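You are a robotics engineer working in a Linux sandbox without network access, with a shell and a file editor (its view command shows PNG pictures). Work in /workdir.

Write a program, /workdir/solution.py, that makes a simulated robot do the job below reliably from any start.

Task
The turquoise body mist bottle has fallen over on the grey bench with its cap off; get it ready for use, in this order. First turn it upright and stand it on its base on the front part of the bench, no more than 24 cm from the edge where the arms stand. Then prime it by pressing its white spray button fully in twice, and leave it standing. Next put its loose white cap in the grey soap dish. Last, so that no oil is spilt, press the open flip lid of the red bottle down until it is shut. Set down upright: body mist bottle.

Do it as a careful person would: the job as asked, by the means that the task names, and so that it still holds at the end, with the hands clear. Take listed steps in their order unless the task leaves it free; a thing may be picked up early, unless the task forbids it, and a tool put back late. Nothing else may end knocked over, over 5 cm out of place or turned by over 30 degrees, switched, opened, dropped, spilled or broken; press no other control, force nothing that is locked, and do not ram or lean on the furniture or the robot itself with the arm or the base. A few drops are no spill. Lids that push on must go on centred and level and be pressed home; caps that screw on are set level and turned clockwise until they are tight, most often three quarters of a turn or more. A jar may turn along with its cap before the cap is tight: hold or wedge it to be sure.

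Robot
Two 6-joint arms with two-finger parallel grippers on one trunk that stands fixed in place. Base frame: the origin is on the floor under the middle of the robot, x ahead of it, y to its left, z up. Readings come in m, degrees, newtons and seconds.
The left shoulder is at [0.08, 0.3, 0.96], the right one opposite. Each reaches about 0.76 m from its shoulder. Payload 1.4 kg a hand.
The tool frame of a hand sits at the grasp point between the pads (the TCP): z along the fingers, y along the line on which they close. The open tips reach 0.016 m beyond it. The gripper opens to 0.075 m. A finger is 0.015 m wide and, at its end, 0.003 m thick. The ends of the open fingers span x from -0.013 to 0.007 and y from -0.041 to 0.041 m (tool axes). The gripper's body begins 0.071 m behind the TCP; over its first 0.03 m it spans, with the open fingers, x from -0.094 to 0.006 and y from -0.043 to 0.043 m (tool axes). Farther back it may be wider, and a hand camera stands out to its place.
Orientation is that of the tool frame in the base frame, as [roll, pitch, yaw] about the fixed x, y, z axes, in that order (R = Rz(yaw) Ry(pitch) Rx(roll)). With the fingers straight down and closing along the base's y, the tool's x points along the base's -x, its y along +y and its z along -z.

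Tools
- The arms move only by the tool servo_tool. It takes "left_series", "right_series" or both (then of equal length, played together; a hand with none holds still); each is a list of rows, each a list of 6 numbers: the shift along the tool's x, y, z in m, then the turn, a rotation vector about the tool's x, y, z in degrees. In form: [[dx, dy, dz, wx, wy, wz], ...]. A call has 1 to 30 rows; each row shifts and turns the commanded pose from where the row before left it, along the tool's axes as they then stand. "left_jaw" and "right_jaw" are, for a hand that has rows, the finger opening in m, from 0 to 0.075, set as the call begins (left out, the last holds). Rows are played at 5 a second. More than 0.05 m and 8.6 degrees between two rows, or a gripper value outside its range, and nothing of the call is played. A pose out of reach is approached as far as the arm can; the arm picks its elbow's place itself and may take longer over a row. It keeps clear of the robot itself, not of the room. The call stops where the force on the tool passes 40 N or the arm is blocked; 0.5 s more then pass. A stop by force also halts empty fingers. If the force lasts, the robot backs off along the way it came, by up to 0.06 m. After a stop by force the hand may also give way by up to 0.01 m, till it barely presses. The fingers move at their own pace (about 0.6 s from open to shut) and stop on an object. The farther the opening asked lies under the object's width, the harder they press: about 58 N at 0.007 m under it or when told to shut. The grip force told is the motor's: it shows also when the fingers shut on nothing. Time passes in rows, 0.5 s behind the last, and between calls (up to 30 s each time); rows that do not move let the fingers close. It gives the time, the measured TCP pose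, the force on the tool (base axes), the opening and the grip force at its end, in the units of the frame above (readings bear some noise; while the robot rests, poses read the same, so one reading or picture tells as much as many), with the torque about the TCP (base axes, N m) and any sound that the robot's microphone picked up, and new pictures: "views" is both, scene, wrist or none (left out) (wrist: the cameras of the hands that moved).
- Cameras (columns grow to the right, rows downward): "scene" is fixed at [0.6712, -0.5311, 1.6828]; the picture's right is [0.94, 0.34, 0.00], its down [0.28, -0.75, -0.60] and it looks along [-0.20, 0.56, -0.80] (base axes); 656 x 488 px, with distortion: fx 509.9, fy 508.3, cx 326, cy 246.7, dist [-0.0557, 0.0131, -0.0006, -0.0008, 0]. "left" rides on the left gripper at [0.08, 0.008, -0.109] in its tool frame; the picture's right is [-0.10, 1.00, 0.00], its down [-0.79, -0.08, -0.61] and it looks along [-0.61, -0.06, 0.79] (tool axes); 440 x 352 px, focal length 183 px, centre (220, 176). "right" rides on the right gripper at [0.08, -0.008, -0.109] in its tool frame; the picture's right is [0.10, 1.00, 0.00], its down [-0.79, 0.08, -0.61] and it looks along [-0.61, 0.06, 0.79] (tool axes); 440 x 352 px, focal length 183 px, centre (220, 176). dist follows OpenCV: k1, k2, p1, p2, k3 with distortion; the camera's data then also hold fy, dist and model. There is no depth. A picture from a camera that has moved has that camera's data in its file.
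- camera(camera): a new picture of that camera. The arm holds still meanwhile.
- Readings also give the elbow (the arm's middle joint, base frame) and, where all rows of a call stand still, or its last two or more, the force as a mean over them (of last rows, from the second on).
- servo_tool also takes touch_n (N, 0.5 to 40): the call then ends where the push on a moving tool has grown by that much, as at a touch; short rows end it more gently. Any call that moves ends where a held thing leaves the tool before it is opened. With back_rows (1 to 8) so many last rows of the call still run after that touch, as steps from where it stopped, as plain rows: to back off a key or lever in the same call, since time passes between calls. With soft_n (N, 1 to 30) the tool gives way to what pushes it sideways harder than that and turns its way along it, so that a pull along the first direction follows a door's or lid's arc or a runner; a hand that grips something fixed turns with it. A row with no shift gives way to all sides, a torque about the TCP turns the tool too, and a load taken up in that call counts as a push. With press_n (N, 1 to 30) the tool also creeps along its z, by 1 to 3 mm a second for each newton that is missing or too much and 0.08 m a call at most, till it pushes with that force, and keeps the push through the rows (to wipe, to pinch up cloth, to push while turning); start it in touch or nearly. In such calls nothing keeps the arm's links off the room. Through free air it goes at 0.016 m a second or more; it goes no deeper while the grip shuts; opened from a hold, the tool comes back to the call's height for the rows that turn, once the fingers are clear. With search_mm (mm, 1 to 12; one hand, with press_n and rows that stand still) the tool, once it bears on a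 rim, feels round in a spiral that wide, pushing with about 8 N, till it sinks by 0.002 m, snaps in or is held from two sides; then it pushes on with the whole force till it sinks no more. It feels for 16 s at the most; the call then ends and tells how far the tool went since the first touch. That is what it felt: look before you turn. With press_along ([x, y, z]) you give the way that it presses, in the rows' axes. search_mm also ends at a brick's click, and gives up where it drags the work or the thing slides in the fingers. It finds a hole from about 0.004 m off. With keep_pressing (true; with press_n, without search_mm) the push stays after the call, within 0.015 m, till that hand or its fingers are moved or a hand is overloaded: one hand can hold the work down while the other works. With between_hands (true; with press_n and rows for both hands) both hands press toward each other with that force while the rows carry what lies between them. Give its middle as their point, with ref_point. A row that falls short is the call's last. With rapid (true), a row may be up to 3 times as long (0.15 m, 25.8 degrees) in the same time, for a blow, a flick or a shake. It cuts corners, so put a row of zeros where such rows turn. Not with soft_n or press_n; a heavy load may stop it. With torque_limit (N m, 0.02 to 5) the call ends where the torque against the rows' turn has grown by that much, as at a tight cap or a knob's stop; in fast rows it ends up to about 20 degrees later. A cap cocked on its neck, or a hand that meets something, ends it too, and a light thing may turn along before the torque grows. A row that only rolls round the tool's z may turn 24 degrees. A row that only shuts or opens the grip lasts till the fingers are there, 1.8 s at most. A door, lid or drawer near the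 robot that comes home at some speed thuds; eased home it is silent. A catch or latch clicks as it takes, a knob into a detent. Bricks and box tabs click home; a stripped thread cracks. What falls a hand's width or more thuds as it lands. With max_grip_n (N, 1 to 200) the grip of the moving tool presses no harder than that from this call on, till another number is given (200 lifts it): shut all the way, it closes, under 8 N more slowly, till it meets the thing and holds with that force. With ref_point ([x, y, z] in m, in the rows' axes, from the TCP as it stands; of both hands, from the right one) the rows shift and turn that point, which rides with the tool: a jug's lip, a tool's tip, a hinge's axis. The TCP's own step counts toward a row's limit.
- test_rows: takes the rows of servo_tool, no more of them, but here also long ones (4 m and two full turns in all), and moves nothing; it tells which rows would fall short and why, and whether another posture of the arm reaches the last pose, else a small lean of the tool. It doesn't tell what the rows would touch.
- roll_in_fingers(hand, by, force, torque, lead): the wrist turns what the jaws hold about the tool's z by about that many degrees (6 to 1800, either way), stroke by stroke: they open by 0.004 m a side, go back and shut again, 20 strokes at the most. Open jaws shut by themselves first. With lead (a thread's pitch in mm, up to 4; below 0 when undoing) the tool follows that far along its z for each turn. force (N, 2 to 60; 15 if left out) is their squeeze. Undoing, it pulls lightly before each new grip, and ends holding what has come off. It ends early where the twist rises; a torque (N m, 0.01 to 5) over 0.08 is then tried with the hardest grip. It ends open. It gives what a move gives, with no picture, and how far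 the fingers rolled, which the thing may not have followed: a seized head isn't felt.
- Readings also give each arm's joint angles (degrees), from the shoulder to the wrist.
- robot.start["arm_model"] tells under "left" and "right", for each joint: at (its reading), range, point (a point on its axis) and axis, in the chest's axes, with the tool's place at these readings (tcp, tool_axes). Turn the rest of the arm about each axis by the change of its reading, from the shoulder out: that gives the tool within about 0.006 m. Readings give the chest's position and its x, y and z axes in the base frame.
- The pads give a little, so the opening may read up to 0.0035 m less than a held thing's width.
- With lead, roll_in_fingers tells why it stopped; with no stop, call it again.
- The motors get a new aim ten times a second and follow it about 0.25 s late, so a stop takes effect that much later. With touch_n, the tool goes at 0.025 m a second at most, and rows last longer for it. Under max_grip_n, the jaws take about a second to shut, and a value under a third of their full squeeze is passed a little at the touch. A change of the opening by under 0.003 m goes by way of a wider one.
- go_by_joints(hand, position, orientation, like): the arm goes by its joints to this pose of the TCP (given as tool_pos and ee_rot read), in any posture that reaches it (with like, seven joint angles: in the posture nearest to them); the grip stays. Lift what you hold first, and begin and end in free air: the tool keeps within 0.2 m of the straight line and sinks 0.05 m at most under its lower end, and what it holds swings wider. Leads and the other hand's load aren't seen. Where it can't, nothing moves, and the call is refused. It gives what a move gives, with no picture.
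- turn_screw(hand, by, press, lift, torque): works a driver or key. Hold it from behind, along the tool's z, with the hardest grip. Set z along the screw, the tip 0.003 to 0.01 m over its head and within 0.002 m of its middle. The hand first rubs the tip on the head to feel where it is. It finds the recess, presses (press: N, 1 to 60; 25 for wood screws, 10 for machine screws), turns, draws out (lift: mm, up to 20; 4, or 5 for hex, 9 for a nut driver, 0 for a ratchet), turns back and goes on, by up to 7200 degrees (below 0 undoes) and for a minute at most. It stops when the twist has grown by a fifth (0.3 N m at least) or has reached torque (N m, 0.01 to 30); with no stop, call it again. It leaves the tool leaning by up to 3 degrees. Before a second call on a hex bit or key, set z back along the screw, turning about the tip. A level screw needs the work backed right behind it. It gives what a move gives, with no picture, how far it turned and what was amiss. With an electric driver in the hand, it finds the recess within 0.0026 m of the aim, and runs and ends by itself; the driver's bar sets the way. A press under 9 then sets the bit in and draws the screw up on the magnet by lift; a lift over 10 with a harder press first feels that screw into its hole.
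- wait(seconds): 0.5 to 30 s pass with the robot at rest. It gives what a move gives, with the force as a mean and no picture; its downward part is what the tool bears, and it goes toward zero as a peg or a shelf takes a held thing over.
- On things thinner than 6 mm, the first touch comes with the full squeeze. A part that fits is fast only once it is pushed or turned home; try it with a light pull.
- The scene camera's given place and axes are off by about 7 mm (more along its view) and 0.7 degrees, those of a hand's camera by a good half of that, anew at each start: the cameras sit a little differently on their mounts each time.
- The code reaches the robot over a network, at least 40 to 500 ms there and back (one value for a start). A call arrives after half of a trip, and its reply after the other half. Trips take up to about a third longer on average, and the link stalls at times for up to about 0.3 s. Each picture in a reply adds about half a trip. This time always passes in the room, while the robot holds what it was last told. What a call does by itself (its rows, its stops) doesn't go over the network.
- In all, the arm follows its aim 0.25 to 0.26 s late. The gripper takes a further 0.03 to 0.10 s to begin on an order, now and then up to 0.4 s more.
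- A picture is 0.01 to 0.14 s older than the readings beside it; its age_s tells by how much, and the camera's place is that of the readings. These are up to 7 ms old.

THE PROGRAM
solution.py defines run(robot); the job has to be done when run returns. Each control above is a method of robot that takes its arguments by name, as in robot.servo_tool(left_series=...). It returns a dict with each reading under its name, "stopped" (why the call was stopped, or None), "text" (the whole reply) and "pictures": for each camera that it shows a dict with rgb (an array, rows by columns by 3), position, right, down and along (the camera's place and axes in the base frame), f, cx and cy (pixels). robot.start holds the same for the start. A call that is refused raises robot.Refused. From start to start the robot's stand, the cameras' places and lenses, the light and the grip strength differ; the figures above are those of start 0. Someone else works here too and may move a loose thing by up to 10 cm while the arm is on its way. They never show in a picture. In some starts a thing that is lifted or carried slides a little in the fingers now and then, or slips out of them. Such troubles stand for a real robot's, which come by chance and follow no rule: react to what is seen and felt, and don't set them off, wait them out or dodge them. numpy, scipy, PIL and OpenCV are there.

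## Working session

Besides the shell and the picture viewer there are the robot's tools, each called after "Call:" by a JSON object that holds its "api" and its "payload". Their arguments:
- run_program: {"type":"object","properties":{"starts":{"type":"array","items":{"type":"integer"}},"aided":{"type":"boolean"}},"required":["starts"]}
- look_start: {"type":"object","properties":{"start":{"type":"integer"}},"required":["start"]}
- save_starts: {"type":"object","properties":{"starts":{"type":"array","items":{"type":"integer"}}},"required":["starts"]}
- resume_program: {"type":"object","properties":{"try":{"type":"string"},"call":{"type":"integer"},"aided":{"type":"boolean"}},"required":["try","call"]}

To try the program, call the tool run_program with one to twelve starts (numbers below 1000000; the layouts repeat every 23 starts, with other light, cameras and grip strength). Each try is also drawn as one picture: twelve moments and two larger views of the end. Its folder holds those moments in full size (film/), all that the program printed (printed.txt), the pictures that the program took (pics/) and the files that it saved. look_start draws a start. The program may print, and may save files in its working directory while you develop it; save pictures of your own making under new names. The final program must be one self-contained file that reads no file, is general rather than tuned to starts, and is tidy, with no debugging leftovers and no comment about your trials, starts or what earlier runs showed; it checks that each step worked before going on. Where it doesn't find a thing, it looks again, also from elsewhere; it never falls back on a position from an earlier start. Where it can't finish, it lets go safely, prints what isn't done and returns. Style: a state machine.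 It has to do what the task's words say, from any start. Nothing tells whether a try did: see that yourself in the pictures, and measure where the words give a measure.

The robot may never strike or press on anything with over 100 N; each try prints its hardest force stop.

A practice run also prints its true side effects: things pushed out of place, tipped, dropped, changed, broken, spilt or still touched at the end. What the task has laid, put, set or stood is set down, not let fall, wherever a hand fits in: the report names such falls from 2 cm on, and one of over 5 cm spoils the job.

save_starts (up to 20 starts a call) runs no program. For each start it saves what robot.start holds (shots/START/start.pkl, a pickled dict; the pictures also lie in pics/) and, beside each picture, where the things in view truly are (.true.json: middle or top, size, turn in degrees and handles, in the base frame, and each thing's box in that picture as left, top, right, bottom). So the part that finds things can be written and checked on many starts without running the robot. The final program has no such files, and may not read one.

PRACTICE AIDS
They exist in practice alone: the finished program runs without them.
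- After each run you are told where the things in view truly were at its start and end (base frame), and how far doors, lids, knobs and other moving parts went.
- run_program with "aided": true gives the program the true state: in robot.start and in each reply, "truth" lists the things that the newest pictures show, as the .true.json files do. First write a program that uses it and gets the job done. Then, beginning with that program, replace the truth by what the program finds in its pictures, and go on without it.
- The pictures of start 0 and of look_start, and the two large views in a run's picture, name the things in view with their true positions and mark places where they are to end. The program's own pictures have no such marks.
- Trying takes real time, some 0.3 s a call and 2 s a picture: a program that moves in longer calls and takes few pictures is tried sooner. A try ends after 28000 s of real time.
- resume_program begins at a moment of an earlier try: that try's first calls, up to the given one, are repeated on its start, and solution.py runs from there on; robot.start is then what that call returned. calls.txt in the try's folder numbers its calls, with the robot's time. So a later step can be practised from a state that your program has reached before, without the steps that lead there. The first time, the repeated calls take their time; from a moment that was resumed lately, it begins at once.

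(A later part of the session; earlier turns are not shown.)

```bash
cd /workdir/dev; cat p0_head.py p1_geo.py p2_view.py
```

```text
"""Stand the body mist bottle up, prime it, put its cap in the soap dish and shut the oil's lid.

The scene camera finds the things roughly. Each hand then places them against its own fingers by
fitting their outlines in its camera's picture. The arms are soft, so moves are planned in joint
space with the joints' friction allowed for, and pushes are made by leading the joints.
Lengths are in metres and angles in degrees, except for joint angles, which are in radians.
"""
from collections import Counter, namedtuple
from copy import copy
from itertools import product, takewhile

import cv2
import numpy as np
from scipy.spatial.transform import Rotation

BENCH_Z = 0.85
UP = np.array([0.0, 0.0, 1.0])


# ---------------------------------------------------------------- geometry

class Pose(namedtuple("Pose", "p R")):
    """A place and a rotation matrix."""

    def at(self, points):
        """Points of this frame, seen from outside."""
        return np.asarray(points, float) @ self.R.T + self.p

    def local(self, points):
        """Outside points, seen from this frame."""
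        return (np.asarray(points, float) - self.p) @ self.R

    def __matmul__(self, other):
        return Pose(self.at(other.p), self.R @ other.R)

    def inverse(self):
        return Pose(-self.p @ self.R, self.R.T)

    def shifted(self, by):
        return Pose(self.p + by, self.R)

    def toward(self, other, share):
        turn = rot(share * rotvec(other.R @ self.R.T))
        return Pose(self.p + share * (other.p - self.p), turn @ self.R)


ORIGIN = Pose(np.zeros(3), np.eye(3))


def norm(v):
    return float(np.linalg.norm(v))


def unit(v):
    v = np.asarray(v, float)
    return v / np.maximum(np.linalg.norm(v, axis=-1, keepdims=True), 1e-12)


def rot(vector):
    return Rotation.from_rotvec(vector).as_matrix()


def rotvec(R):
    return Rotation.from_matrix(R).as_rotvec()


def turn_between(a, b):
    """The least rotation that takes direction a to direction b."""
    axis = np.cross(a, b)
    return rot(unit(axis) * np.arctan2(norm(axis), np.dot(a, b)))


def angle_between(a, b):
    return float(np.degrees(np.arctan2(norm(np.cross(a, b)), np.dot(a, b))))


def azimuth_of(v):
    return float(np.degrees(np.arctan2(v[1], v[0])))


def heading(azimuth):
    return np.array([np.cos(np.radians(azimuth)), np.sin(np.radians(azimuth)), 0.0])


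def axes(azimuth, tilt=0.0, roll=0.0):
    """Axes whose z leans from straight up toward the azimuth, rolled about that z."""
    return Rotation.from_euler("ZYZ", [azimuth, tilt, roll], degrees=True).as_matrix()


def tool_axes(azimuth, tilt, roll=0.0):
    """Axes of a hand whose fingers lean from straight down toward the azimuth."""
    return axes(azimuth, 180.0 - tilt, roll)


def grid(*ranges):
    return np.array(list(product(*ranges)), float)


def span(half, step):
    count = int(round(half / step))
    return np.arange(-count, count + 1) * step


# ---------------------------------------------------------------- pictures

class View:
    """A picture with its camera. hidden lists the corners of solids that stand in its way."""

    def __init__(self, picture, frame=None, hidden=()):
        rgb = np.asarray(picture["rgb"], np.float32)
        self.rgb = cv2.GaussianBlur(rgb, (0, 0), 0.7)
        self.height, self.width = rgb.shape[:2]
        self.frame = frame or camera_frame(picture)
        self.focal = np.array([picture["f"], picture.get("fy", picture["f"])], float)
        self.centre = np.array([picture["cx"], picture["cy"]], float) - 0.5
        self.dist = np.array(picture.get("dist", np.zeros(5)), float)
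        self.free = np.zeros((self.height, self.width), np.uint8)
        self.free[3:-3, 3:-3] = 1
        for corners in hidden:
            hull = cv2.convexHull(self.project(corners).round().astype(np.int32))
            cv2.fillConvexPoly(self.free, hull, 0)
            cv2.polylines(self.free, [hull], True, 0, 5)
        self.balance()

    def balance(self):
        """Take the colour cast out, so that the bench looks grey."""
        pixels = self.project(grid(0.7 + span(0.16, 0.02), span(0.5, 0.02), [BENCH_Z]))
        samples = self.colours(pixels)[self.sees(pixels)] + 1
        if len(samples) >= 30:
            cast = np.median(samples / samples.mean(1, keepdims=True), 0)
            self.rgb = self.rgb / np.clip(cast, 0.85, 1.15).astype(np.float32)

    def without(self, balls):
        """The same picture with these balls masked."""
        other = copy(self)
        other.free = self.free.copy()
        depths = self.frame.local(balls[:, :3])[:, 2]
        for pixel, depth, radius in zip(self.project(balls[:, :3]), depths, balls[:, 3]):
            if depth > radius:
                cv2.circle(other.free, tuple(map(int, pixel)), int(self.focal[0] * radius / depth), 0, -1)
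        return other

    def project(self, points):
        local = self.frame.local(points)
        xy = np.clip(local[..., :2] / np.maximum(local[..., 2:], 1e-3), -3.0, 3.0)
        x, y = xy[..., 0], xy[..., 1]
        k1, k2, p1, p2, k3 = self.dist
        r2 = x * x + y * y
        gain = 1 + r2 * (k1 + r2 * (k2 + r2 * k3))
        bent = np.stack([x * gain + 2 * p1 * x * y + p2 * (r2 + 2 * x * x),
                         y * gain + 2 * p2 * x * y + p1 * (r2 + 2 * y * y)], -1)
        return bent * self.focal + self.centre

    def on_level(self, pixels, z):
        """Where the rays through these pixels meet the level z."""
        (fx, fy), (cx, cy) = self.focal, self.centre
        matrix = np.array([[fx, 0, cx], [0, fy, cy], [0, 0, 1]])
        xy = cv2.undistortPoints(np.reshape(pixels, (-1, 1, 2)).astype(float), matrix, self.dist)
        rays = np.c_[xy.reshape(-1, 2), np.ones(len(xy))] @ self.frame.R.T
        return self.frame.p + rays * (z - self.frame.p[2]) / np.minimum(rays[:, 2:], -1e-3)

    def colours(self, pixels):
        """Colours at an array of pixel positions."""
        flat = np.reshape(pixels, (-1, 2)).astype(np.float32)
        rows = np.resize(flat, (len(flat) // 4096 + 1, min(len(flat), 4096), 2))
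        found = cv2.remap(self.rgb, rows, None, cv2.INTER_LINEAR, borderMode=cv2.BORDER_REPLICATE)
        return found.reshape(-1, 3)[:len(flat)].reshape(np.shape(pixels)[:-1] + (3,))

    def sees(self, pixels):
        column = np.clip(np.round(pixels[..., 0]), 0, self.width - 1).astype(int)
        row = np.clip(np.round(pixels[..., 1]), 0, self.height - 1).astype(int)
        return self.free[row, column] > 0

    def blobs(self, test, least):
        """Pixel lists of the patches whose colour passes the test, the largest first."""
        mask = (test(self.rgb) & (self.free > 0)).astype(np.uint8)
        mask = cv2.morphologyEx(mask, cv2.MORPH_CLOSE, np.ones((3, 3), np.uint8))
        count, labels, stats, _ = cv2.connectedComponentsWithStats(mask)
        order = sorted(range(1, count), key=lambda k: -stats[k, cv2.CC_STAT_AREA])
        return [np.argwhere(labels == k)[:, ::-1] for k in order
                if stats[k, cv2.CC_STAT_AREA] >= least]


def camera_frame(picture):
    R = np.array([picture["right"], picture["down"], picture["along"]], float).T
    return Pose(np.array(picture["position"], float), Rotation.from_matrix(R).as_matrix())


def channels(rgb):
    return np.moveaxis(rgb, -1, 0)


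def is_teal(rgb):
    r, g, b = channels(rgb)
    return (np.minimum(g, b) > 1.3 * r + 8) & (b < 1.5 * g) & (g < 1.35 * b)


def is_red(rgb):
    r, g, b = channels(rgb)
    return r > 2.0 * np.maximum(g, b) + 10


def is_pink(rgb):
    r, g, b = channels(rgb)
    return (r > 1.07 * g) & (r < 1.5 * g) & (b > 0.9 * g) & stands_out(rgb)


def is_clutter(rgb):
    """Strong yellows and greens, which none of the job's things has."""
    r, g, b = channels(rgb)
    return ((g > 1.7 * b + 15) & (g > 0.55 * r)) | (g > 1.3 * np.maximum(r, b) + 8)


def is_pale(rgb):
    r, g, b = channels(rgb)
    return (np.abs(r - g) < 0.15 * g) & (b > 0.9 * g) & (b < 1.4 * g)


def is_white(rgb):
    r, g, b = channels(rgb)
    near_clutter = cv2.dilate(is_clutter(rgb).astype(np.uint8), np.ones((15, 15), np.uint8)) > 0
    return ((np.abs(r - g) < 0.08 * g) & (b > 0.97 * g) & (b < 1.3 * g) & stands_out(rgb)
            & ~near_clutter)


def stands_out(rgb):
    """Where a picture is brighter than the surroundings."""
    level = np.clip(rgb.mean(-1), 0, 255).astype(np.uint8)
    return level > 1.2 * cv2.medianBlur(level, 61)


def edge_strength(kind, inner, outer):
    """How clearly the step from the inner to the outer colour is an edge of this kind."""
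    r, g, b = channels(inner - outer)
    if kind == "teal":
        return np.maximum((g + b) / 2 - r, 0) / 8
    if kind == "red":
        return np.maximum(r - g, 0) / 12
    if kind == "pink":
        return np.maximum(r - g, 0) / 5
    level = (inner + outer).mean(-1) / 2 + 20
    if kind == "dark":
        return np.maximum(-(r + g + b) / 3, 0) / (0.1 * level)
    if kind == "light":
        return np.maximum(b, 0) / (0.08 * level)
    return np.sqrt((r * r + g * g + b * b) / 3) / (0.08 * level)


# ---------------------------------------------------------------- outlines

Outline = namedtuple("Outline", "points normals kinds")


class Loft:
    """A convex solid along z, given by rings of (height, half width[, half depth]).

    kind names the edge that its outline makes. ends tells how each end looks: "same" as the
    wall, "other" (a change of colour), "hidden" (no edge there), or a kind of edge of its own.
    """

    def __init__(self, rings, kind, ends=("same", "same"), power=2.0, pose=ORIGIN, step=0.004):
        rings = np.array([(ring[0], ring[1], ring[-1]) for ring in rings])
        z = np.linspace(rings[0, 0], rings[-1, 0], max(2, round(np.ptp(rings[:, 0]) / step) + 1))
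        width, depth = (np.interp(z, rings[:, 0], rings[:, k]) for k in (1, 2))
        angle = np.linspace(0, 2 * np.pi, 48, endpoint=False)
        c, s = np.cos(angle), np.sin(angle)
        radius = (np.abs(c) ** power + np.abs(s) ** power) ** (-1 / power)
        mesh = np.stack([np.outer(width, c * radius), np.outer(depth, s * radius),
                         np.outer(z, np.ones(48))], -1)
        self.mesh = pose.at(mesh)
        self.round = unit(np.roll(self.mesh, -1, 1) - np.roll(self.mesh, 1, 1))
        self.along = unit(np.gradient(self.mesh, axis=0))
        self.normal = unit(np.cross(self.round, self.along))
        self.axis, self.kind, self.ends = pose.R[:, 2], kind, ends
        self.corners = self.mesh.reshape(-1, 3)
        self.middle = self.corners.mean(0)

    def hides(self, other, eye):
        """Whether the other part's edges are lost where this part lies behind or before them."""
        if "pink" in (self.kind, other.kind):
            return False
        return other.kind == "red" or norm(self.middle - eye) < norm(other.middle - eye)

    def edges(self, eye):
        """Groups of (points, tangents, outward directions, kind) on the outline from the eye."""
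        facing = np.sum(self.normal * (eye - self.mesh), -1)
        ring, k = np.nonzero((facing > 0) != (np.roll(facing, -1, 1) > 0))
        after = (k + 1) % facing.shape[1]
        share = (facing[ring, k] / (facing[ring, k] - facing[ring, after]))[:, None]
        points, normals = (a[ring, k] * (1 - share) + a[ring, after] * share
                           for a in (self.mesh, self.normal))
        groups = [(points, np.cross(normals, eye - points), normals, self.kind)]
        for end, sign, look in zip((0, -1), (-1, 1), self.ends):
            if look == "hidden":
                continue
            points, tangents, front = self.mesh[end], self.round[end], facing[end] > 0
            radial = unit(points - points.mean(0))
            lengthwise = sign * self.along[end]
            open_to_eye = sign * self.axis @ (eye - points.mean(0)) > 0
            if not open_to_eye or look == "other":
                groups.append((points[front], tangents[front], lengthwise[front], self.kind))
            elif look == "same":
                groups.append((points[~front], tangents[~front], radial[~front], self.kind))
            else:
                groups.append((points, tangents, radial, look))
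        return groups


def covered(hull_pixels, pixels, margin=1.0):
    """Which pixels lie inside the hull of the others by more than the margin."""
    hull = cv2.convexHull(hull_pixels.astype(np.float32))[:, 0]
    inward = unit(np.roll(hull, -1, 0) - hull)[:, ::-1] * [-1, 1]
    return (pixels @ inward.T - np.sum(hull * inward, 1)).min(1) > margin


def picture_normals(view, points, tangents, outward):
    pixels = view.project(points)
    along = unit(view.project(points + 1e-4 * unit(tangents)) - pixels)
    normals = along[:, ::-1] * [1, -1]
    out = view.project(points + 1e-4 * outward) - pixels
    return normals * np.where(np.sum(normals * out, 1) < 0, -1, 1)[:, None]


def outline(view, parts, pose):
    """The visible outline of a thing: its points in its own frame and their picture normals."""
    eye = pose.local(view.frame.p)
    points, normals, kinds = [], [], []
    for part in parts:
        groups = part.edges(eye)
        own, tangents, outward = (np.concatenate([g[k] for g in groups]) for k in range(3))
        keep = np.ones(len(own), bool)
        for other in parts:
            if other is not part and other.hides(part, eye):
                keep &= ~covered(view.project(pose.at(other.corners)), view.project(pose.at(own)))
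        points.append(own[keep])
        normals.append(picture_normals(view, pose.at(own), tangents @ pose.R.T,
                                       outward @ pose.R.T)[keep])
        kinds.append(np.concatenate([np.full(len(g[0]), g[3], "U5") for g in groups])[keep])
    return Outline(*map(np.concatenate, (points, normals, kinds)))


def response(view, line, pixels, width=1.0):
    """Edge strengths at pixels shaped (any, outline points, 2); zero where nothing is seen."""
    inner = view.colours(pixels - width * line.normals)
    outer = view.colours(pixels + width * line.normals)
    strength = np.zeros(pixels.shape[:-1])
    for kind in set(line.kinds):
        own = line.kinds == kind
        strength[:, own] = edge_strength(kind, inner[:, own], outer[:, own])
    return strength * view.sees(pixels)


def clarity(strength):
    return strength ** 2 / (1 + strength ** 2)


def best_shifts(view, parts, pose, shifts, count=1, width=2.0, apart=0.01):
    """Of the shifted poses, those whose outline lies best on edges, with their scores.

    Edges of a thing's own colour tell more than others, and must be the stronger for it.
    """
    line = outline(view, parts, pose)
    line = Outline(*(a[::max(1, len(line.points) // 70)] for a in line))
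    if not len(line.points):
        return []
    coloured, scores = np.isin(line.kinds, ("teal", "red")), []
    weights = np.where(coloured, 3.0, 1.0)
    for some in np.array_split(shifts, len(shifts) // 2000 + 1):
        pixels = view.project(pose.at(line.points) + some[:, None])
        clear = clarity(response(view, line, pixels, width) / np.where(coloured, 3.0, width))
        scores.append(clear @ weights / ((0.3 + 0.7 * view.sees(pixels)) @ weights))
    scores, found = np.concatenate(scores), []
    for _ in range(count):
        k = int(np.argmax(scores))
        found.append((scores[k], pose.shifted(shifts[k])))
        scores[np.linalg.norm(shifts - shifts[k], axis=1) < apart] = 0
    return found


def match_edges(view, line, pixels, reach):
    """For each outline point the offset along its normal to the best edge, and that edge's weight."""
    offsets = span(reach, 0.5)
    strength = response(view, line, pixels + offsets[:, None, None] * line.normals)
    before, here, after = strength[:-2], strength[1:-1], strength[2:]
    peaks = np.where((here >= before) & (here > after), here, 0)
    k = np.argmax(np.sqrt(peaks) * np.exp(-(offsets[1:-1, None] / reach) ** 2), 0)
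    before, here, after, peak = (a[k, np.arange(len(k))] for a in (before, here, after, peaks))
    fraction = 0.5 * (after - before) / np.maximum(2 * here - before - after, 1e-6)
    return offsets[1:-1][k] + 0.5 * np.clip(fraction, -1, 1), clarity(peak)


Fit = namedtuple("Fit", "pose support seen")


def fit(view, parts, pose, leeway, pivot=(0, 0, 0), frame=np.eye(3), reaches=(6, 5, 4, 3, 2.5, 2.5)):
    """Refine a pose on the picture's edges.

    leeway is how far it may be expected to shift along, and turn about, the frame's axes; it
    turns about the pivot. support is the share of its visible outline that lies on edges, and
    seen is the share of its outline that is visible.
    """
    scale = np.r_[leeway[:3], np.radians(leeway[3:])]
    centre = pose.at(pivot)

    def moved(x):
        turn = rot(frame @ (scale * x)[3:])
        return Pose(centre + frame @ (scale * x)[:3] + turn @ (pose.p - centre), turn @ pose.R)

    x = np.zeros(6)
    for reach in reaches:
        line = outline(view, parts, moved(x))
        if len(line.points) < 8:
            return Fit(pose, 0.0, 0.0)
        pixels = view.project(moved(x).at(line.points))
        offsets, weights = match_edges(view, line, pixels, reach)
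        slopes = np.stack([np.sum((view.project(moved(x + 0.01 * e).at(line.points)) - pixels)
                                  * line.normals, 1) / 0.01 for e in np.eye(6)], 1)
        step = np.zeros(6)
        for _ in range(5):
            misses = offsets - slopes @ step
            weighted = slopes.T * weights / (1 + (4 * misses / reach) ** 2) ** 2
            step = np.linalg.solve(weighted @ slopes + np.eye(6), weighted @ offsets - x)
        x = x + step
    seen = view.sees(pixels)
    agree = weights * np.exp(-0.5 * (offsets - slopes @ step) ** 2)
    return Fit(moved(x), float(agree[seen].sum() / max(seen.sum(), 1)), float(seen.mean()))
```

```bash
cd /workdir/dev; cat p3_things.py p4_arm.py
```

```text
# ---------------------------------------------------------------- the things

MIST_RADIUS, MIST_HEIGHT = 0.0225, 0.181
CAP_RADIUS, CAP_HEIGHT = 0.0162, 0.049
SOAP_TOP = 0.016
HINGE = np.array([0.0, 0.016, 0.164])
LID_THICKNESS = 0.0116

MIST_NECK = [Loft([(0.140, 0.0122), (0.1607, 0.0122)], "any", ("hidden", "same"), step=0.002),
             Loft([(0.169, 0.008), (MIST_HEIGHT, 0.008)], "any", step=0.002)]
MIST_PARTS = [Loft([(0.0072, 0.0222), (0.132, MIST_RADIUS)], "teal", ("other", "other")),
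              *MIST_NECK]
# Seen along its length, as it is in the hand, the label shows no colour.
MIST_HELD = [Loft([(0.001, MIST_RADIUS), (0.135, MIST_RADIUS)], "any", step=0.008), *MIST_NECK]
CAP_RINGS = [(0.0, CAP_RADIUS), (CAP_HEIGHT, CAP_RADIUS)]
CAP_INSIDE = grid(span(0.006, 0.006), span(0.006, 0.006), np.linspace(0.008, 0.04, 5))
SOAP = Loft([(0.012, 0.0307, 0.0176), (0.014, 0.0307, 0.0176)], "pink", power=2.7)
DISH_PARTS = [Loft([(0.002, 0.0493, 0.0331), (0.024, 0.0622, 0.0452)], "any", ("hidden", "any"), 4.8),
              SOAP]
OIL_RINGS = [(0.001, 0.0234, 0.0137), (0.04, 0.0272, 0.0172), (0.09, 0.0289, 0.0179),
             (0.12, 0.0301, 0.0179), (0.138, 0.0284, 0.0173), (0.153, 0.0239, 0.0143),
             (0.163, 0.0234, 0.0125)]
OIL_BODY = Loft(OIL_RINGS, "red", power=3.1)


def oil_parts(opening):
    """The red bottle with its lid open by this angle."""
    if not opening:
        return [Loft(OIL_RINGS + [(HINGE[2] + LID_THICKNESS, 0.0229, 0.0145)], "red", power=3.0)]
    lid = Pose(HINGE, rot([-np.radians(opening), 0, 0])) @ ORIGIN.shifted([0, -HINGE[1], 0])
    rings = [(0.0, 0.0229, 0.015), (LID_THICKNESS, 0.0229, 0.015)]
    return [OIL_BODY, Loft(rings, "red", power=2.6, pose=lid)]


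# A way to rest: the parts seen, the thing's height over the bench and its tilt, the azimuths
# worth trying, and the point of the thing on which the patch of its colour is centred.
Stance = namedtuple("Stance", "parts lift tilt azimuths marker")
# radius and height bound the thing and balls fill it; slack is how far its patch of colour may
# lie from its marker; a sighting with less merit than sure is not believed; turns are rotation
# vectors by which it may differ from an earlier sighting.
Thing = namedtuple("Thing", "name colour stances radius height balls slack sure turns")
Sighting = namedtuple("Sighting", "thing stance pose support seen")

MIST = Thing(
    "body mist bottle", is_teal,
    [Stance(MIST_PARTS, 0.0, 0, [0], (0, 0, 0.07)),
     Stance(MIST_PARTS, MIST_RADIUS, 90, range(0, 360, 12), (0, 0, 0.07))],
    MIST_RADIUS, MIST_HEIGHT,
    np.r_[grid([0], [0], np.linspace(0.02, 0.12, 6), [0.024]),
          [(0, 0, 0.15, 0.014), (0, 0, 0.172, 0.01)]],
    0.04, 0.58, grid(span(4, 4), span(4, 4), [0]))
CAP = Thing(
    "cap", is_white,
    [Stance([Loft(CAP_RINGS, "any", ("same", "light"), step=0.003)], 0.0, 0, [0], (0, 0, 0.045)),
     Stance([Loft(CAP_RINGS, "light", step=0.003)], CAP_RADIUS, 90, range(0, 180, 20), (0, 0, 0.025))],
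    CAP_RADIUS, CAP_HEIGHT, grid([0], [0], (0.015, 0.034), [0.018]), 0.018, 0.55, [(0, 0, 0)])
DISH = Thing(
    "soap dish", is_pink, [Stance(DISH_PARTS, 0.0, 0, range(0, 180, 12), (0, 0, 0.014))],
    0.07, 0.024, grid(span(0.051, 0.017), span(0.034, 0.017), [0.012], [0.013]),
    0.025, 0.46, grid([0], [0], span(5, 5)))
OIL = Thing(
    "red bottle", is_red,
    [Stance(oil_parts(opening), 0.0, 0, range(0, 360 if opening else 180, 20), (0, 0, 0.095))
     for opening in (0, 30, 60)],
    0.032, 0.2, grid((-0.012, 0.012), [0], np.linspace(0.02, 0.18, 8), [0.021]),
    0.04, 0.5, grid([0], [0], (0, 180)))


def placed(balls, pose):
    return np.c_[pose.at(balls[:, :3]), balls[:, 3]]


def in_work_area(p):
    return 0.4 < p[0] < 1.0 and abs(p[1]) < 0.65


def middle_of(sighting):
    return sighting.pose.at([0, 0, sighting.thing.height / 2])


def refine(view, thing, stance, pose, loose):
    """Fit a thing near a pose. With loose its height and tilt may be off too, as a hand sees it."""
    level, lean = (0.012, 3.0) if loose else (0.003, 0.7)
    symmetric = len(stance.azimuths) == 1
    leeway = (0.015, 0.015, level, lean, lean, 0.1 if symmetric else 10.0)
    pose, support, seen = fit(view, stance.parts, pose, leeway, pivot=(0, 0, thing.height / 2))
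    if thing is CAP:
        pixels = view.project(pose.at(CAP_INSIDE))
        support *= np.mean(is_pale(view.colours(pixels)) | ~view.sees(pixels))
    return Sighting(thing, stance, pose, support, seen)


def merit(sighting):
    """The support of a sighting, less where much of the thing is out of sight."""
    return sighting.support * min(1.0, 0.3 + sighting.seen)


def search(view, thing, loose=False):
    """Sightings of a thing at the patches of its colour, the best first."""
    sightings = []
    for blob in view.blobs(thing.colour, 20)[:30]:
        guesses = []
        for stance in thing.stances:
            for azimuth in stance.azimuths:
                pose = Pose(np.zeros(3), axes(azimuth, stance.tilt))
                marker = pose.at(stance.marker)
                spot = view.on_level(blob.mean(0), BENCH_Z + stance.lift + marker[2])[0]
                scale = view.focal[0] / norm(spot - view.frame.p)
                share = len(blob) / (2 * thing.radius * thing.height * scale ** 2)
                if in_work_area(spot) and 0.08 < share < 2.0:
                    steps = span(thing.slack, max(0.003, 2.0 / scale))
                    guesses += [(score, stance, moved) for score, moved in best_shifts(
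                        view, stance.parts, pose.shifted(spot - marker), grid(steps, steps, [0]))]
        guesses.sort(key=lambda guess: -guess[0])
        for _, stance, pose in guesses[:4]:
            sighting = refine(view, thing, stance, pose, loose)
            corners = np.concatenate([part.corners for part in stance.parts])
            explained = covered(view.project(sighting.pose.at(corners)), blob, -2.0).mean()
            sightings.append(sighting._replace(support=sighting.support * (0.5 + 0.5 * explained)))
    return sorted(sightings, key=merit, reverse=True)


def find_edge(view):
    """The x of the bench's front edge: the last long straight edge before its bare top."""
    xs, ys = np.arange(0.34, 0.7, 0.002), span(0.55, 0.01)
    scores = np.zeros(len(xs))
    for slant in span(0.06, 0.005):
        points = grid(xs, ys, [BENCH_Z]).reshape(len(xs), len(ys), 3)
        points[..., 0] += slant * points[..., 1]
        inner, outer = (view.project(points + [x, 0, 0]) for x in (0.004, -0.004))
        clear = clarity(edge_strength("any", view.colours(inner), view.colours(outer)))
        seen = view.sees(inner)
        scores = np.maximum(scores, (clear * seen).sum(1) / np.maximum(seen.sum(1), len(ys) / 3))
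    peaks = np.nonzero((scores >= np.roll(scores, 1)) & (scores >= np.roll(scores, -1))
                       & (scores > 0.8 * scores.max()) & (scores > 0.45))[0]
    return float(xs[peaks[-1]]) if len(peaks) else None


def is_upright(sighting):
    return sighting.stance.tilt == 0


def levelled(sighting, height=None):
    """The sighting's pose with the tilt that its stance gives it, turned about this height or its middle."""
    R, tilt = sighting.pose.R, sighting.stance.tilt
    want = axes(azimuth_of(R[:, 2]), tilt)[:, 2]
    pivot = (height or sighting.thing.height / 2) * UP
    R = turn_between(R[:, 2], want) @ R
    return Pose(sighting.pose.at(pivot) - R @ pivot, R)


def track(view, sighting, reach):
    """A new sighting from a hand's camera, within reach of an earlier one and rather near than far.

    The hand may be turned by some degrees from how it is read, which shows on a long thing.
    """
    thing, pose, middle = sighting.thing, levelled(sighting), middle_of(sighting)
    sight = turn_between(UP, unit(middle - view.frame.p))
    steps = span(reach, 2.5 * norm(middle - view.frame.p) / view.focal[0])
    shifts = grid(steps, steps, span(0.75 * reach, 0.007)) @ sight.T
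    stances = [stance for stance in thing.stances if stance.tilt == sighting.stance.tilt]

    def nearness(point):
        return 1 - 0.08 * (norm(point - middle) / reach) ** 2

    guesses = []
    for stance, turn in product(stances, rot(np.radians(thing.turns) @ pose.R.T)):
        turned = Pose(middle + turn @ (pose.p - middle), turn @ pose.R)
        found = best_shifts(view, stance.parts, turned, shifts, 3 + 40 // len(thing.turns), 2.4)
        guesses += [(score * nearness(middle + moved.p - turned.p), stance, moved) for score, moved in found]
    guesses.sort(key=lambda guess: -guess[0])
    starts = [guess[1:] for guess in guesses[:12]] + [(sighting.stance, sighting.pose)]
    return max((refine(view, thing, *start, True) for start in starts),
               key=lambda seen: merit(seen) * nearness(middle_of(seen)))


def track_held(view, sighting, tool):
    """A new sighting of a thing that may have slid or swung between the pads."""
    parts, guesses = MIST_HELD if sighting.thing is MIST else sighting.stance.parts, []
    shifts = grid(span(0.03, 0.002), [0], span(0.03, 0.002)) @ tool.R.T
    for turn in np.radians(span(24, 6)):
        swing = rot(turn * tool.R[:, 1])
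        swung = Pose(tool.p + swing @ (sighting.pose.p - tool.p), swing @ sighting.pose.R)
        guesses += best_shifts(view, parts, swung, shifts)
    guesses.sort(key=lambda guess: -guess[0])
    fits = [fit(view, parts, pose, (0.006, 0.001, 0.006, 1.0, 5.0, 1.0), pose.local(tool.p), tool.R)
            for pose in [sighting.pose] + [pose for _, pose in guesses[:3]]]
    best = max(fits[1:], key=lambda found: found.support)
    return Sighting(*sighting[:2], *(best if best.support > fits[0].support + 0.08 else fits[0]))


def soap_top(view, dish):
    """The middle of the soap's top, which need not lie in the middle of the dish."""
    rough = best_shifts(view, [SOAP], dish.pose, grid(span(0.02, 0.002), span(0.02, 0.002), [0]))
    found = fit(view, [SOAP], rough[0][1] if rough else dish.pose, (0.004, 0.004, 0.0003, 0.1, 0.1, 10))
    return (found.pose if found.support > 0.4 else dish.pose).at([0, 0, SOAP_TOP])


def is_in_dish(cap, dish):
    """Whether the cap is within the dish's rim, where one on the bench cannot be."""
    x, y, _ = dish.pose.local(middle_of(cap))
    return bool(abs(x) < 0.066 and abs(y) < 0.049)


def lid_opening(view, pose):
    """By how many degrees the red bottle's lid is open, and the bottle's pose that goes with it."""
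    fits = {opening: fit(view, oil_parts(opening), pose, (0.004,) * 3 + (1.5, 1.5, 4.0), HINGE)
            for opening in range(0, 91, 10)}
    opening = max(fits, key=lambda opening: fits[opening].support)
    return opening, fits[opening].pose


def hinge_seen(view, pose):
    """Where the red bottle's hinge is, should the bottle have leant over from this pose."""
    leans = [pose @ Pose(np.zeros(3), rot([lean, 0, 0])) for lean in np.radians(span(6, 1.5))]
    fits = [fit(view, [OIL_BODY], lean, (0.001,) * 3 + (1.0, 0.5, 1.0), frame=pose.R, reaches=(4, 3, 2.5))
            for lean in leans]
    return max(fits, key=lambda found: found.support).pose.at(HINGE)


# ---------------------------------------------------------------- the arms

JOINTS = [0, 1, 3, 4, 5, 6]
STIFFNESS = np.array([80.0, 80.0, 80.0, 10.0, 10.0, 10.0])     # N m per radian
FRICTION = np.radians([0.18, 0.56, 0.34, 0.35, 0.38, 0.32])     # lead that keeps a joint going
RUN_UP = np.radians([0.35, 0.45, 0.55, 0.7, 0.7, 0.7])          # least turn that a joint makes truly
WIDE_OPEN = 0.075
FINGERTIP = np.array([0.0065, 0.0, 0.016])                      # the shut tips' lower corner
UNDERSIDE = np.array([0.008, 0.0, 0.001])                       # where they are laid on a lid

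# Balls that fill a hand, as x, y, z and radius in its tool frame; a finger's y starts at its pad.
FINGER_BALLS = np.array([
    (0.004, 0.002, 0.013, 0.003), (-0.005, 0.002, 0.012, 0.003), (0.003, 0.003, 0.002, 0.004),
    (-0.011, 0.003, 0.003, 0.004), (0.002, 0.004, -0.012, 0.005), (-0.02, 0.004, -0.012, 0.005),
    (-0.002, 0.008, -0.03, 0.009), (-0.027, 0.008, -0.03, 0.009), (-0.009, 0.014, -0.052, 0.016),
    (-0.038, 0.014, -0.052, 0.016)])
PALM_BALLS = np.array([(x, y, -0.095, 0.03) for x in (-0.02, -0.068) for y in (-0.025, 0.025)]
                      + [(-0.044, 0, -0.14, 0.045), (0.04, 0, -0.125, 0.015),
                         (0.08, 0, -0.118, 0.018)])


class Setback(Exception):
    """A step has not gone as planned."""


class Fingers:
    """The outline of the open fingers, as their own camera sees it."""

    INNER = [(0.0041, 0.0136), (-0.0036, 0.014), (-0.0101, 0.008), (-0.0236, -0.0095),
             (-0.034, -0.0275)]
    OUTER = [(0.0004, 0.0149), (0.0027, 0.0138), (0.0074, -0.0122), (0.0148, -0.0296),
             (0.0199, -0.042)]

    def __init__(self, gap):
        self.groups = []
        shares = np.linspace(0.1, 0.9, 5)[:, None]
        for side in (-1, 1):
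            inner = np.array([(x, side * gap / 2, z) for x, z in self.INNER])
            outer = np.array([(0.006, side * (gap / 2 + y), z) for y, z in self.OUTER])
            for corners, outward in ((inner, (-1.0, 0.0, 1.0)), (outer, (0.0, side, 0.6))):
                self.groups += [(a + shares * (b - a), np.tile(b - a, (5, 1)),
                                 np.tile(outward, (5, 1)), "dark")
                                for a, b in zip(corners, corners[1:])]

    def edges(self, _eye):
        return self.groups


def finger_balls(gap):
    one = FINGER_BALLS + [0, gap / 2, 0, 0]
    return np.r_[one, one * [1, -1, 1, 1]]


def turn_about(axis, a, b):
    """The angle about an axis that takes a to b, in radians."""
    return np.arctan2(axis @ np.cross(a, b), a @ b - (a @ axis) * (b @ axis))


class Chain:
    """The kinematics of one arm: a swing, three pitch joints, a yaw and a roll."""

    def __init__(self, start, side):
        model = start["arm_model"][side]
        chest = Pose(np.array(start["chest position"], float), np.array(start["chest axes"], float).T)
        tool = Rotation.from_matrix(np.transpose(model["tool_axes"])).as_matrix()
        self.zero = np.radians(model["at"])[JOINTS]
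        self.low, self.high = np.radians(model["range"])[JOINTS].T
        self.axis = unit(np.array(model["axis"])[JOINTS] @ chest.R.T)
        self.point = chest.at(np.array(model["point"])[JOINTS])
        self.tool = chest @ Pose(np.array(model["tcp"], float), tool)
        self.wrist = self.point[5] + self.axis[5] * (self.axis[5] @ (self.point[4] - self.point[5]))

    def frames(self, q):
        """The tool's pose, and each joint's axis and a point on it."""
        motion, joint_axes, points = ORIGIN, [], []
        for axis, point, turn in zip(self.axis, self.point, rot(self.axis * (q - self.zero)[:, None])):
            joint_axes.append(motion.R @ axis)
            points.append(motion.at(point))
            motion = motion @ Pose(point - turn @ point, turn)
        return motion @ self.tool, np.array(joint_axes), np.array(points)

    def pose(self, q):
        return self.frames(q)[0]

    def angles(self, pose):
        """The joint angles for a tool pose; the arm is stretched where that is out of reach."""
        axis, point, normal = self.axis, self.point, self.axis[1]
        motion = pose @ self.tool.inverse()
        wrist = motion.at(self.wrist) - point[0]
        swing = turn_about(axis[0], self.wrist - point[0], wrist)
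        back = rot(-swing * axis[0])
        R, wrist = back @ motion.R, point[0] + back @ wrist
        pointing = R @ axis[5]
        ahead, across = unit(axis[5] - normal * (normal @ axis[5])), np.clip(pointing @ normal, -1, 1)
        yaw = turn_about(axis[4], axis[5], across * normal + np.sqrt(1 - across ** 2) * ahead)
        pitch = turn_about(normal, ahead, pointing)
        pitched = rot(pitch * normal)
        roll = turn_about(axis[5], axis[4], (pitched @ rot(yaw * axis[4])).T @ R @ axis[4])
        upper, fore = point[2] - point[1], point[3] - point[2]
        reach = wrist - pitched @ (self.wrist - point[3]) - point[1]
        cosine = (reach @ reach - upper @ upper - fore @ fore) / (2 * norm(upper) * norm(fore))
        elbow = np.arccos(np.clip(cosine, -1, 1)) - turn_about(normal, upper, fore)
        shoulder = turn_about(normal, upper + rot(elbow * normal) @ fore, reach)
        q = self.zero + [swing, shoulder, elbow, pitch - shoulder - elbow, yaw, roll]
        return (q + np.pi) % (2 * np.pi) - np.pi

    def slack(self, q):
        """How many degrees a posture keeps from a stretched elbow."""
        upper, fore = np.diff(self.point[1:4], axis=0)
        return float(np.degrees(turn_about(self.axis[1], upper, fore) + q[2] - self.zero[2] - 0.2))

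    def margin(self, q):
        """How many degrees a posture keeps from the joints' limits and from a stretched elbow."""
        return min(float(np.degrees(np.minimum(q - self.low, self.high - q).min())), self.slack(q))

    def eased(self, pose):
        """The joint angles for a pose, with the hand leant outward about its tips if that is too far."""
        tip, sideways, options = pose.at(FINGERTIP), unit(np.cross(pose.p - self.point[0], UP)), []
        for lean in np.radians(np.arange(0, 10.1, 0.25)):
            R = rot(lean * sideways) @ pose.R
            options.append(self.angles(Pose(tip - R @ FINGERTIP, R)))
            if self.slack(options[-1]) > 9:
                break
        return max(options, key=self.slack)

    def lead(self, q, force):
        """By how much the joints must be led to push down with a force at the fingertips."""
        tool, joint_axes, points = self.frames(q)
        return np.cross(joint_axes, tool.at(FINGERTIP) - points) @ (-force * UP) / STIFFNESS

    def give(self, q):
        """How far the tool must be led for each newton of such a push."""
        return norm(self.pose(q + self.lead(q, 1.0)).p - self.pose(q).p)

    def balls(self, q, gap):
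        """Balls that fill the hand and the arm, as rows of x, y, z and radius."""
        tool, _, points = self.frames(q)
        links = np.r_[np.linspace(points[1], points[2], 5), np.linspace(points[2], points[3], 5)[1:],
                      points[4:]]
        return np.r_[placed(np.r_[finger_balls(gap), PALM_BALLS], tool),
                     np.c_[links, np.full(len(links), 0.042)]]

    def bend(self, start, end):
        """Postures on the straight way between two, in joint space."""
        move = self.pose(start).inverse() @ self.pose(end)
        count = max(np.degrees(np.abs(end - start)).max() / 4.5, norm(move.p) / 0.025,
                    np.degrees(norm(rotvec(move.R))) / 6.0, 1.0)
        return list(np.linspace(start, end, int(np.ceil(count)) + 1)[1:])

    def line(self, start, end, step=0.012):
        """Postures that take the tool straight from one pose to another."""
        turn = rotvec(end.R @ start.R.T)
        count = int(np.ceil(max(norm(end.p - start.p) / step, np.degrees(norm(turn)) / 3.0, 1.0)))
        return [self.eased(start.toward(end, share)) for share in np.arange(1, count + 1) / count]


class Arm:
    """One arm: its readings, its commanded posture and its camera."""

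    def __init__(self, robot, side):
        self.robot, self.side = robot, side
        self.chain = Chain(robot.start, side)
        self.read(robot.start)
        self.goal = self.aim = self.q
        self.bias = np.zeros(6)
        self.clicks = 0
        self.mount = self.find_mount(robot.start["pictures"][side])

    def read(self, reply):
        turn = Rotation.from_euler("xyz", reply[self.side + "_ee_rot"], degrees=True)
        self.pose = Pose(np.array(reply[self.side + "_tool_pos"], float), turn.as_matrix())
        self.q = self.chain.angles(self.pose)
        self.posture = [float(angle) for angle in reply[self.side + "_joint angles"]]
        self.gap = reply[self.side + "_finger_gap"]

    def find_mount(self, picture):
        """The camera's pose in the tool frame, set right by where it sees the fingers."""
        given = self.pose.inverse() @ camera_frame(picture)
        view, fingers = View(picture, given), [Fingers(self.gap)]
        shifts = grid(span(0.012, 0.0015), span(0.012, 0.0015), span(0.015, 0.003)) @ given.R.T
        _, rough = best_shifts(view, fingers, ORIGIN, shifts)[0]
        found = fit(view, fingers, rough, (0.004,) * 3 + (0.01, 0.01, 0.3), frame=given.R)
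        return found.pose.inverse() @ given if found.support > 0.5 else given

    def view(self):
        """A new picture from the hand's camera, with the gripper masked."""
        picture = self.robot.camera(camera=self.side)["pictures"][self.side]
        finger = np.array([(0.007, 0, 0.018), (-0.013, 0, 0.018), (0.007, 0.004, 0.018),
                           (0.007, 0.03, -0.06), (0.007, 0, -0.07), (-0.06, 0, -0.07),
                           (-0.06, 0.03, -0.07)]) + [0, self.gap / 2, 0]
        palm = grid((0.008, -0.09), (-0.06, 0.06), (-0.058, -0.14))
        hidden = [self.pose.at(corners) for corners in (finger, finger * [1, -1, 1], palm)]
        return View(picture, self.pose @ self.mount, hidden)

    def azimuth_to(self, point):
        return azimuth_of(point - self.chain.point[0])

    def play(self, aims, jaw=None, **options):
        """Command these joint angles, about one a row, and wait for the arm to come to rest."""
        if jaw is not None:
            options[self.side + "_jaw"] = jaw
        aims = np.clip(aims, self.chain.low + 0.02, self.chain.high - 0.02)
        aims = [q for a, b in zip([self.aim, *aims], aims) for q in self.chain.bend(a, b)]
        for first in range(0, len(aims), 30):
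            batch = aims[first:first + 30]
            poses = [self.chain.pose(q) for q in [self.aim] + batch]
            rows = [np.r_[a.local(b.p), np.degrees(rotvec(a.R.T @ b.R))].tolist()
                    for a, b in zip(poses, poses[1:])]
            reply = self.robot.servo_tool(**{self.side + "_series": rows}, **options)
            self.read(reply)
            self.clicks += "click" in str(reply.get("heard"))
            self.aim = batch[-1]
            if reply["stopped"] or "out of reach" in reply["text"]:
                self.anchor()
                raise Setback(f"the {self.side} arm was stopped: {reply['stopped'] or 'out of reach'}")

    def anchor(self):
        """Command the pose that the arm has, so that later rows start from a known one."""
        self.goal = self.aim = self.q
        turn = Rotation.from_matrix(self.pose.R).as_euler("xyz", degrees=True)
        self.read(self.robot.go_by_joints(hand=self.side, position=self.pose.p.tolist(),
                                          orientation=turn.tolist(), like=self.posture))

    def follow(self, path, free=True, **options):
        """Go through these postures, each joint led by its friction and its standing error.

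        The way ends gently. In free air the standing error is learnt from where it ends.
        """
        path = [self.goal, *path]
        path[-1:] = [path[-1] + share * (path[-2] - path[-1]) for share in (0.5, 0.25, 0.1, 0.0)]
        drag = np.clip(self.aim - self.q - self.bias, -FRICTION, FRICTION)
        one_way, aims = np.zeros(6), []
        for q, step in zip(path[1:], np.diff(path, axis=0)):
            drag = np.clip(drag + 8 * step, -FRICTION, FRICTION)
            one_way = np.where(step * one_way < 0, step, one_way + step)
            aims.append(q + self.bias + drag)
        self.goal = path[-1]
        self.play(aims + aims[-1:], **options)
        if free:
            miss, lead = norm(self.pose.p - self.chain.pose(self.goal).p), self.aim - self.q
            if miss > 0.035:
                self.follow([self.q], free=False)
                raise Setback(f"the {self.side} arm was held back")
            learnt = np.where(np.abs(one_way) > 0.7 * RUN_UP, lead - drag,
                              np.clip(self.bias, lead - FRICTION, lead + FRICTION))
            self.bias = self.bias + (learnt - self.bias) * (0.55 if miss < 0.006 else 0.9)

    def settle(self, pose, onward, within=0.0015):
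        """Come to a pose again from a little behind it, while it is missed by too much."""
        q = self.chain.eased(pose)
        pose = self.chain.pose(q)
        way = q - self.chain.angles(pose.shifted(-0.005 * onward))
        way = np.where(way < 0, -1, 1) * np.maximum(np.abs(way), RUN_UP)
        for attempt in range(3):
            if norm(self.pose.p - pose.p) < within * (1 + attempt / 4):
                break
            self.follow([q - share * way for share in (1.0, 1.0, 1.0, 0.85, 0.7, 0.55, 0.4, 0.0)])

    def glide(self, pose, step=0.012, **options):
        """Go straight to a pose."""
        path = self.chain.line(self.chain.pose(self.goal), pose, step)
        if min(map(self.chain.margin, path)) < min(-3.0, self.chain.margin(self.q)):
            raise Setback(f"the {self.side} arm cannot reach that far")
        self.follow(path, **options)

    def trace(self, poses):
        """Go through these poses, in touch with something."""
        self.follow([self.chain.eased(pose) for pose in poses], free=False)

    def draw_back(self, shift):
        """Shift the hand by as much of this as is within reach."""
        least = min(1.0, self.chain.margin(self.q))
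        path = list(takewhile(lambda q: self.chain.margin(q) >= least,
                              self.chain.line(self.pose, self.pose.shifted(shift), 0.008)))
        if path:
            self.follow(path)

    def grip(self, jaw, force=200):
        """Set the fingers while the arm holds still."""
        self.play([self.aim] * 6, jaw, max_grip_n=force)

    def lower(self, most, step):
        """Go down in short steps until the hand stays behind; tell whether it did."""
        start = self.pose
        for depth in np.arange(step, most, step):
            self.glide(start.shifted(-depth * UP), free=False)
            if self.pose.p[2] - (start.p[2] - depth) > 1.6 * step:
                return True
        return False

    def push(self, rest, forces):
        """Lead the joints beyond the aim at rest to push with these forces; return where the tips are."""
        self.play([rest + self.chain.lead(rest, force) for force in [*forces, forces[-1]]])
        return self.pose.at(FINGERTIP)
```

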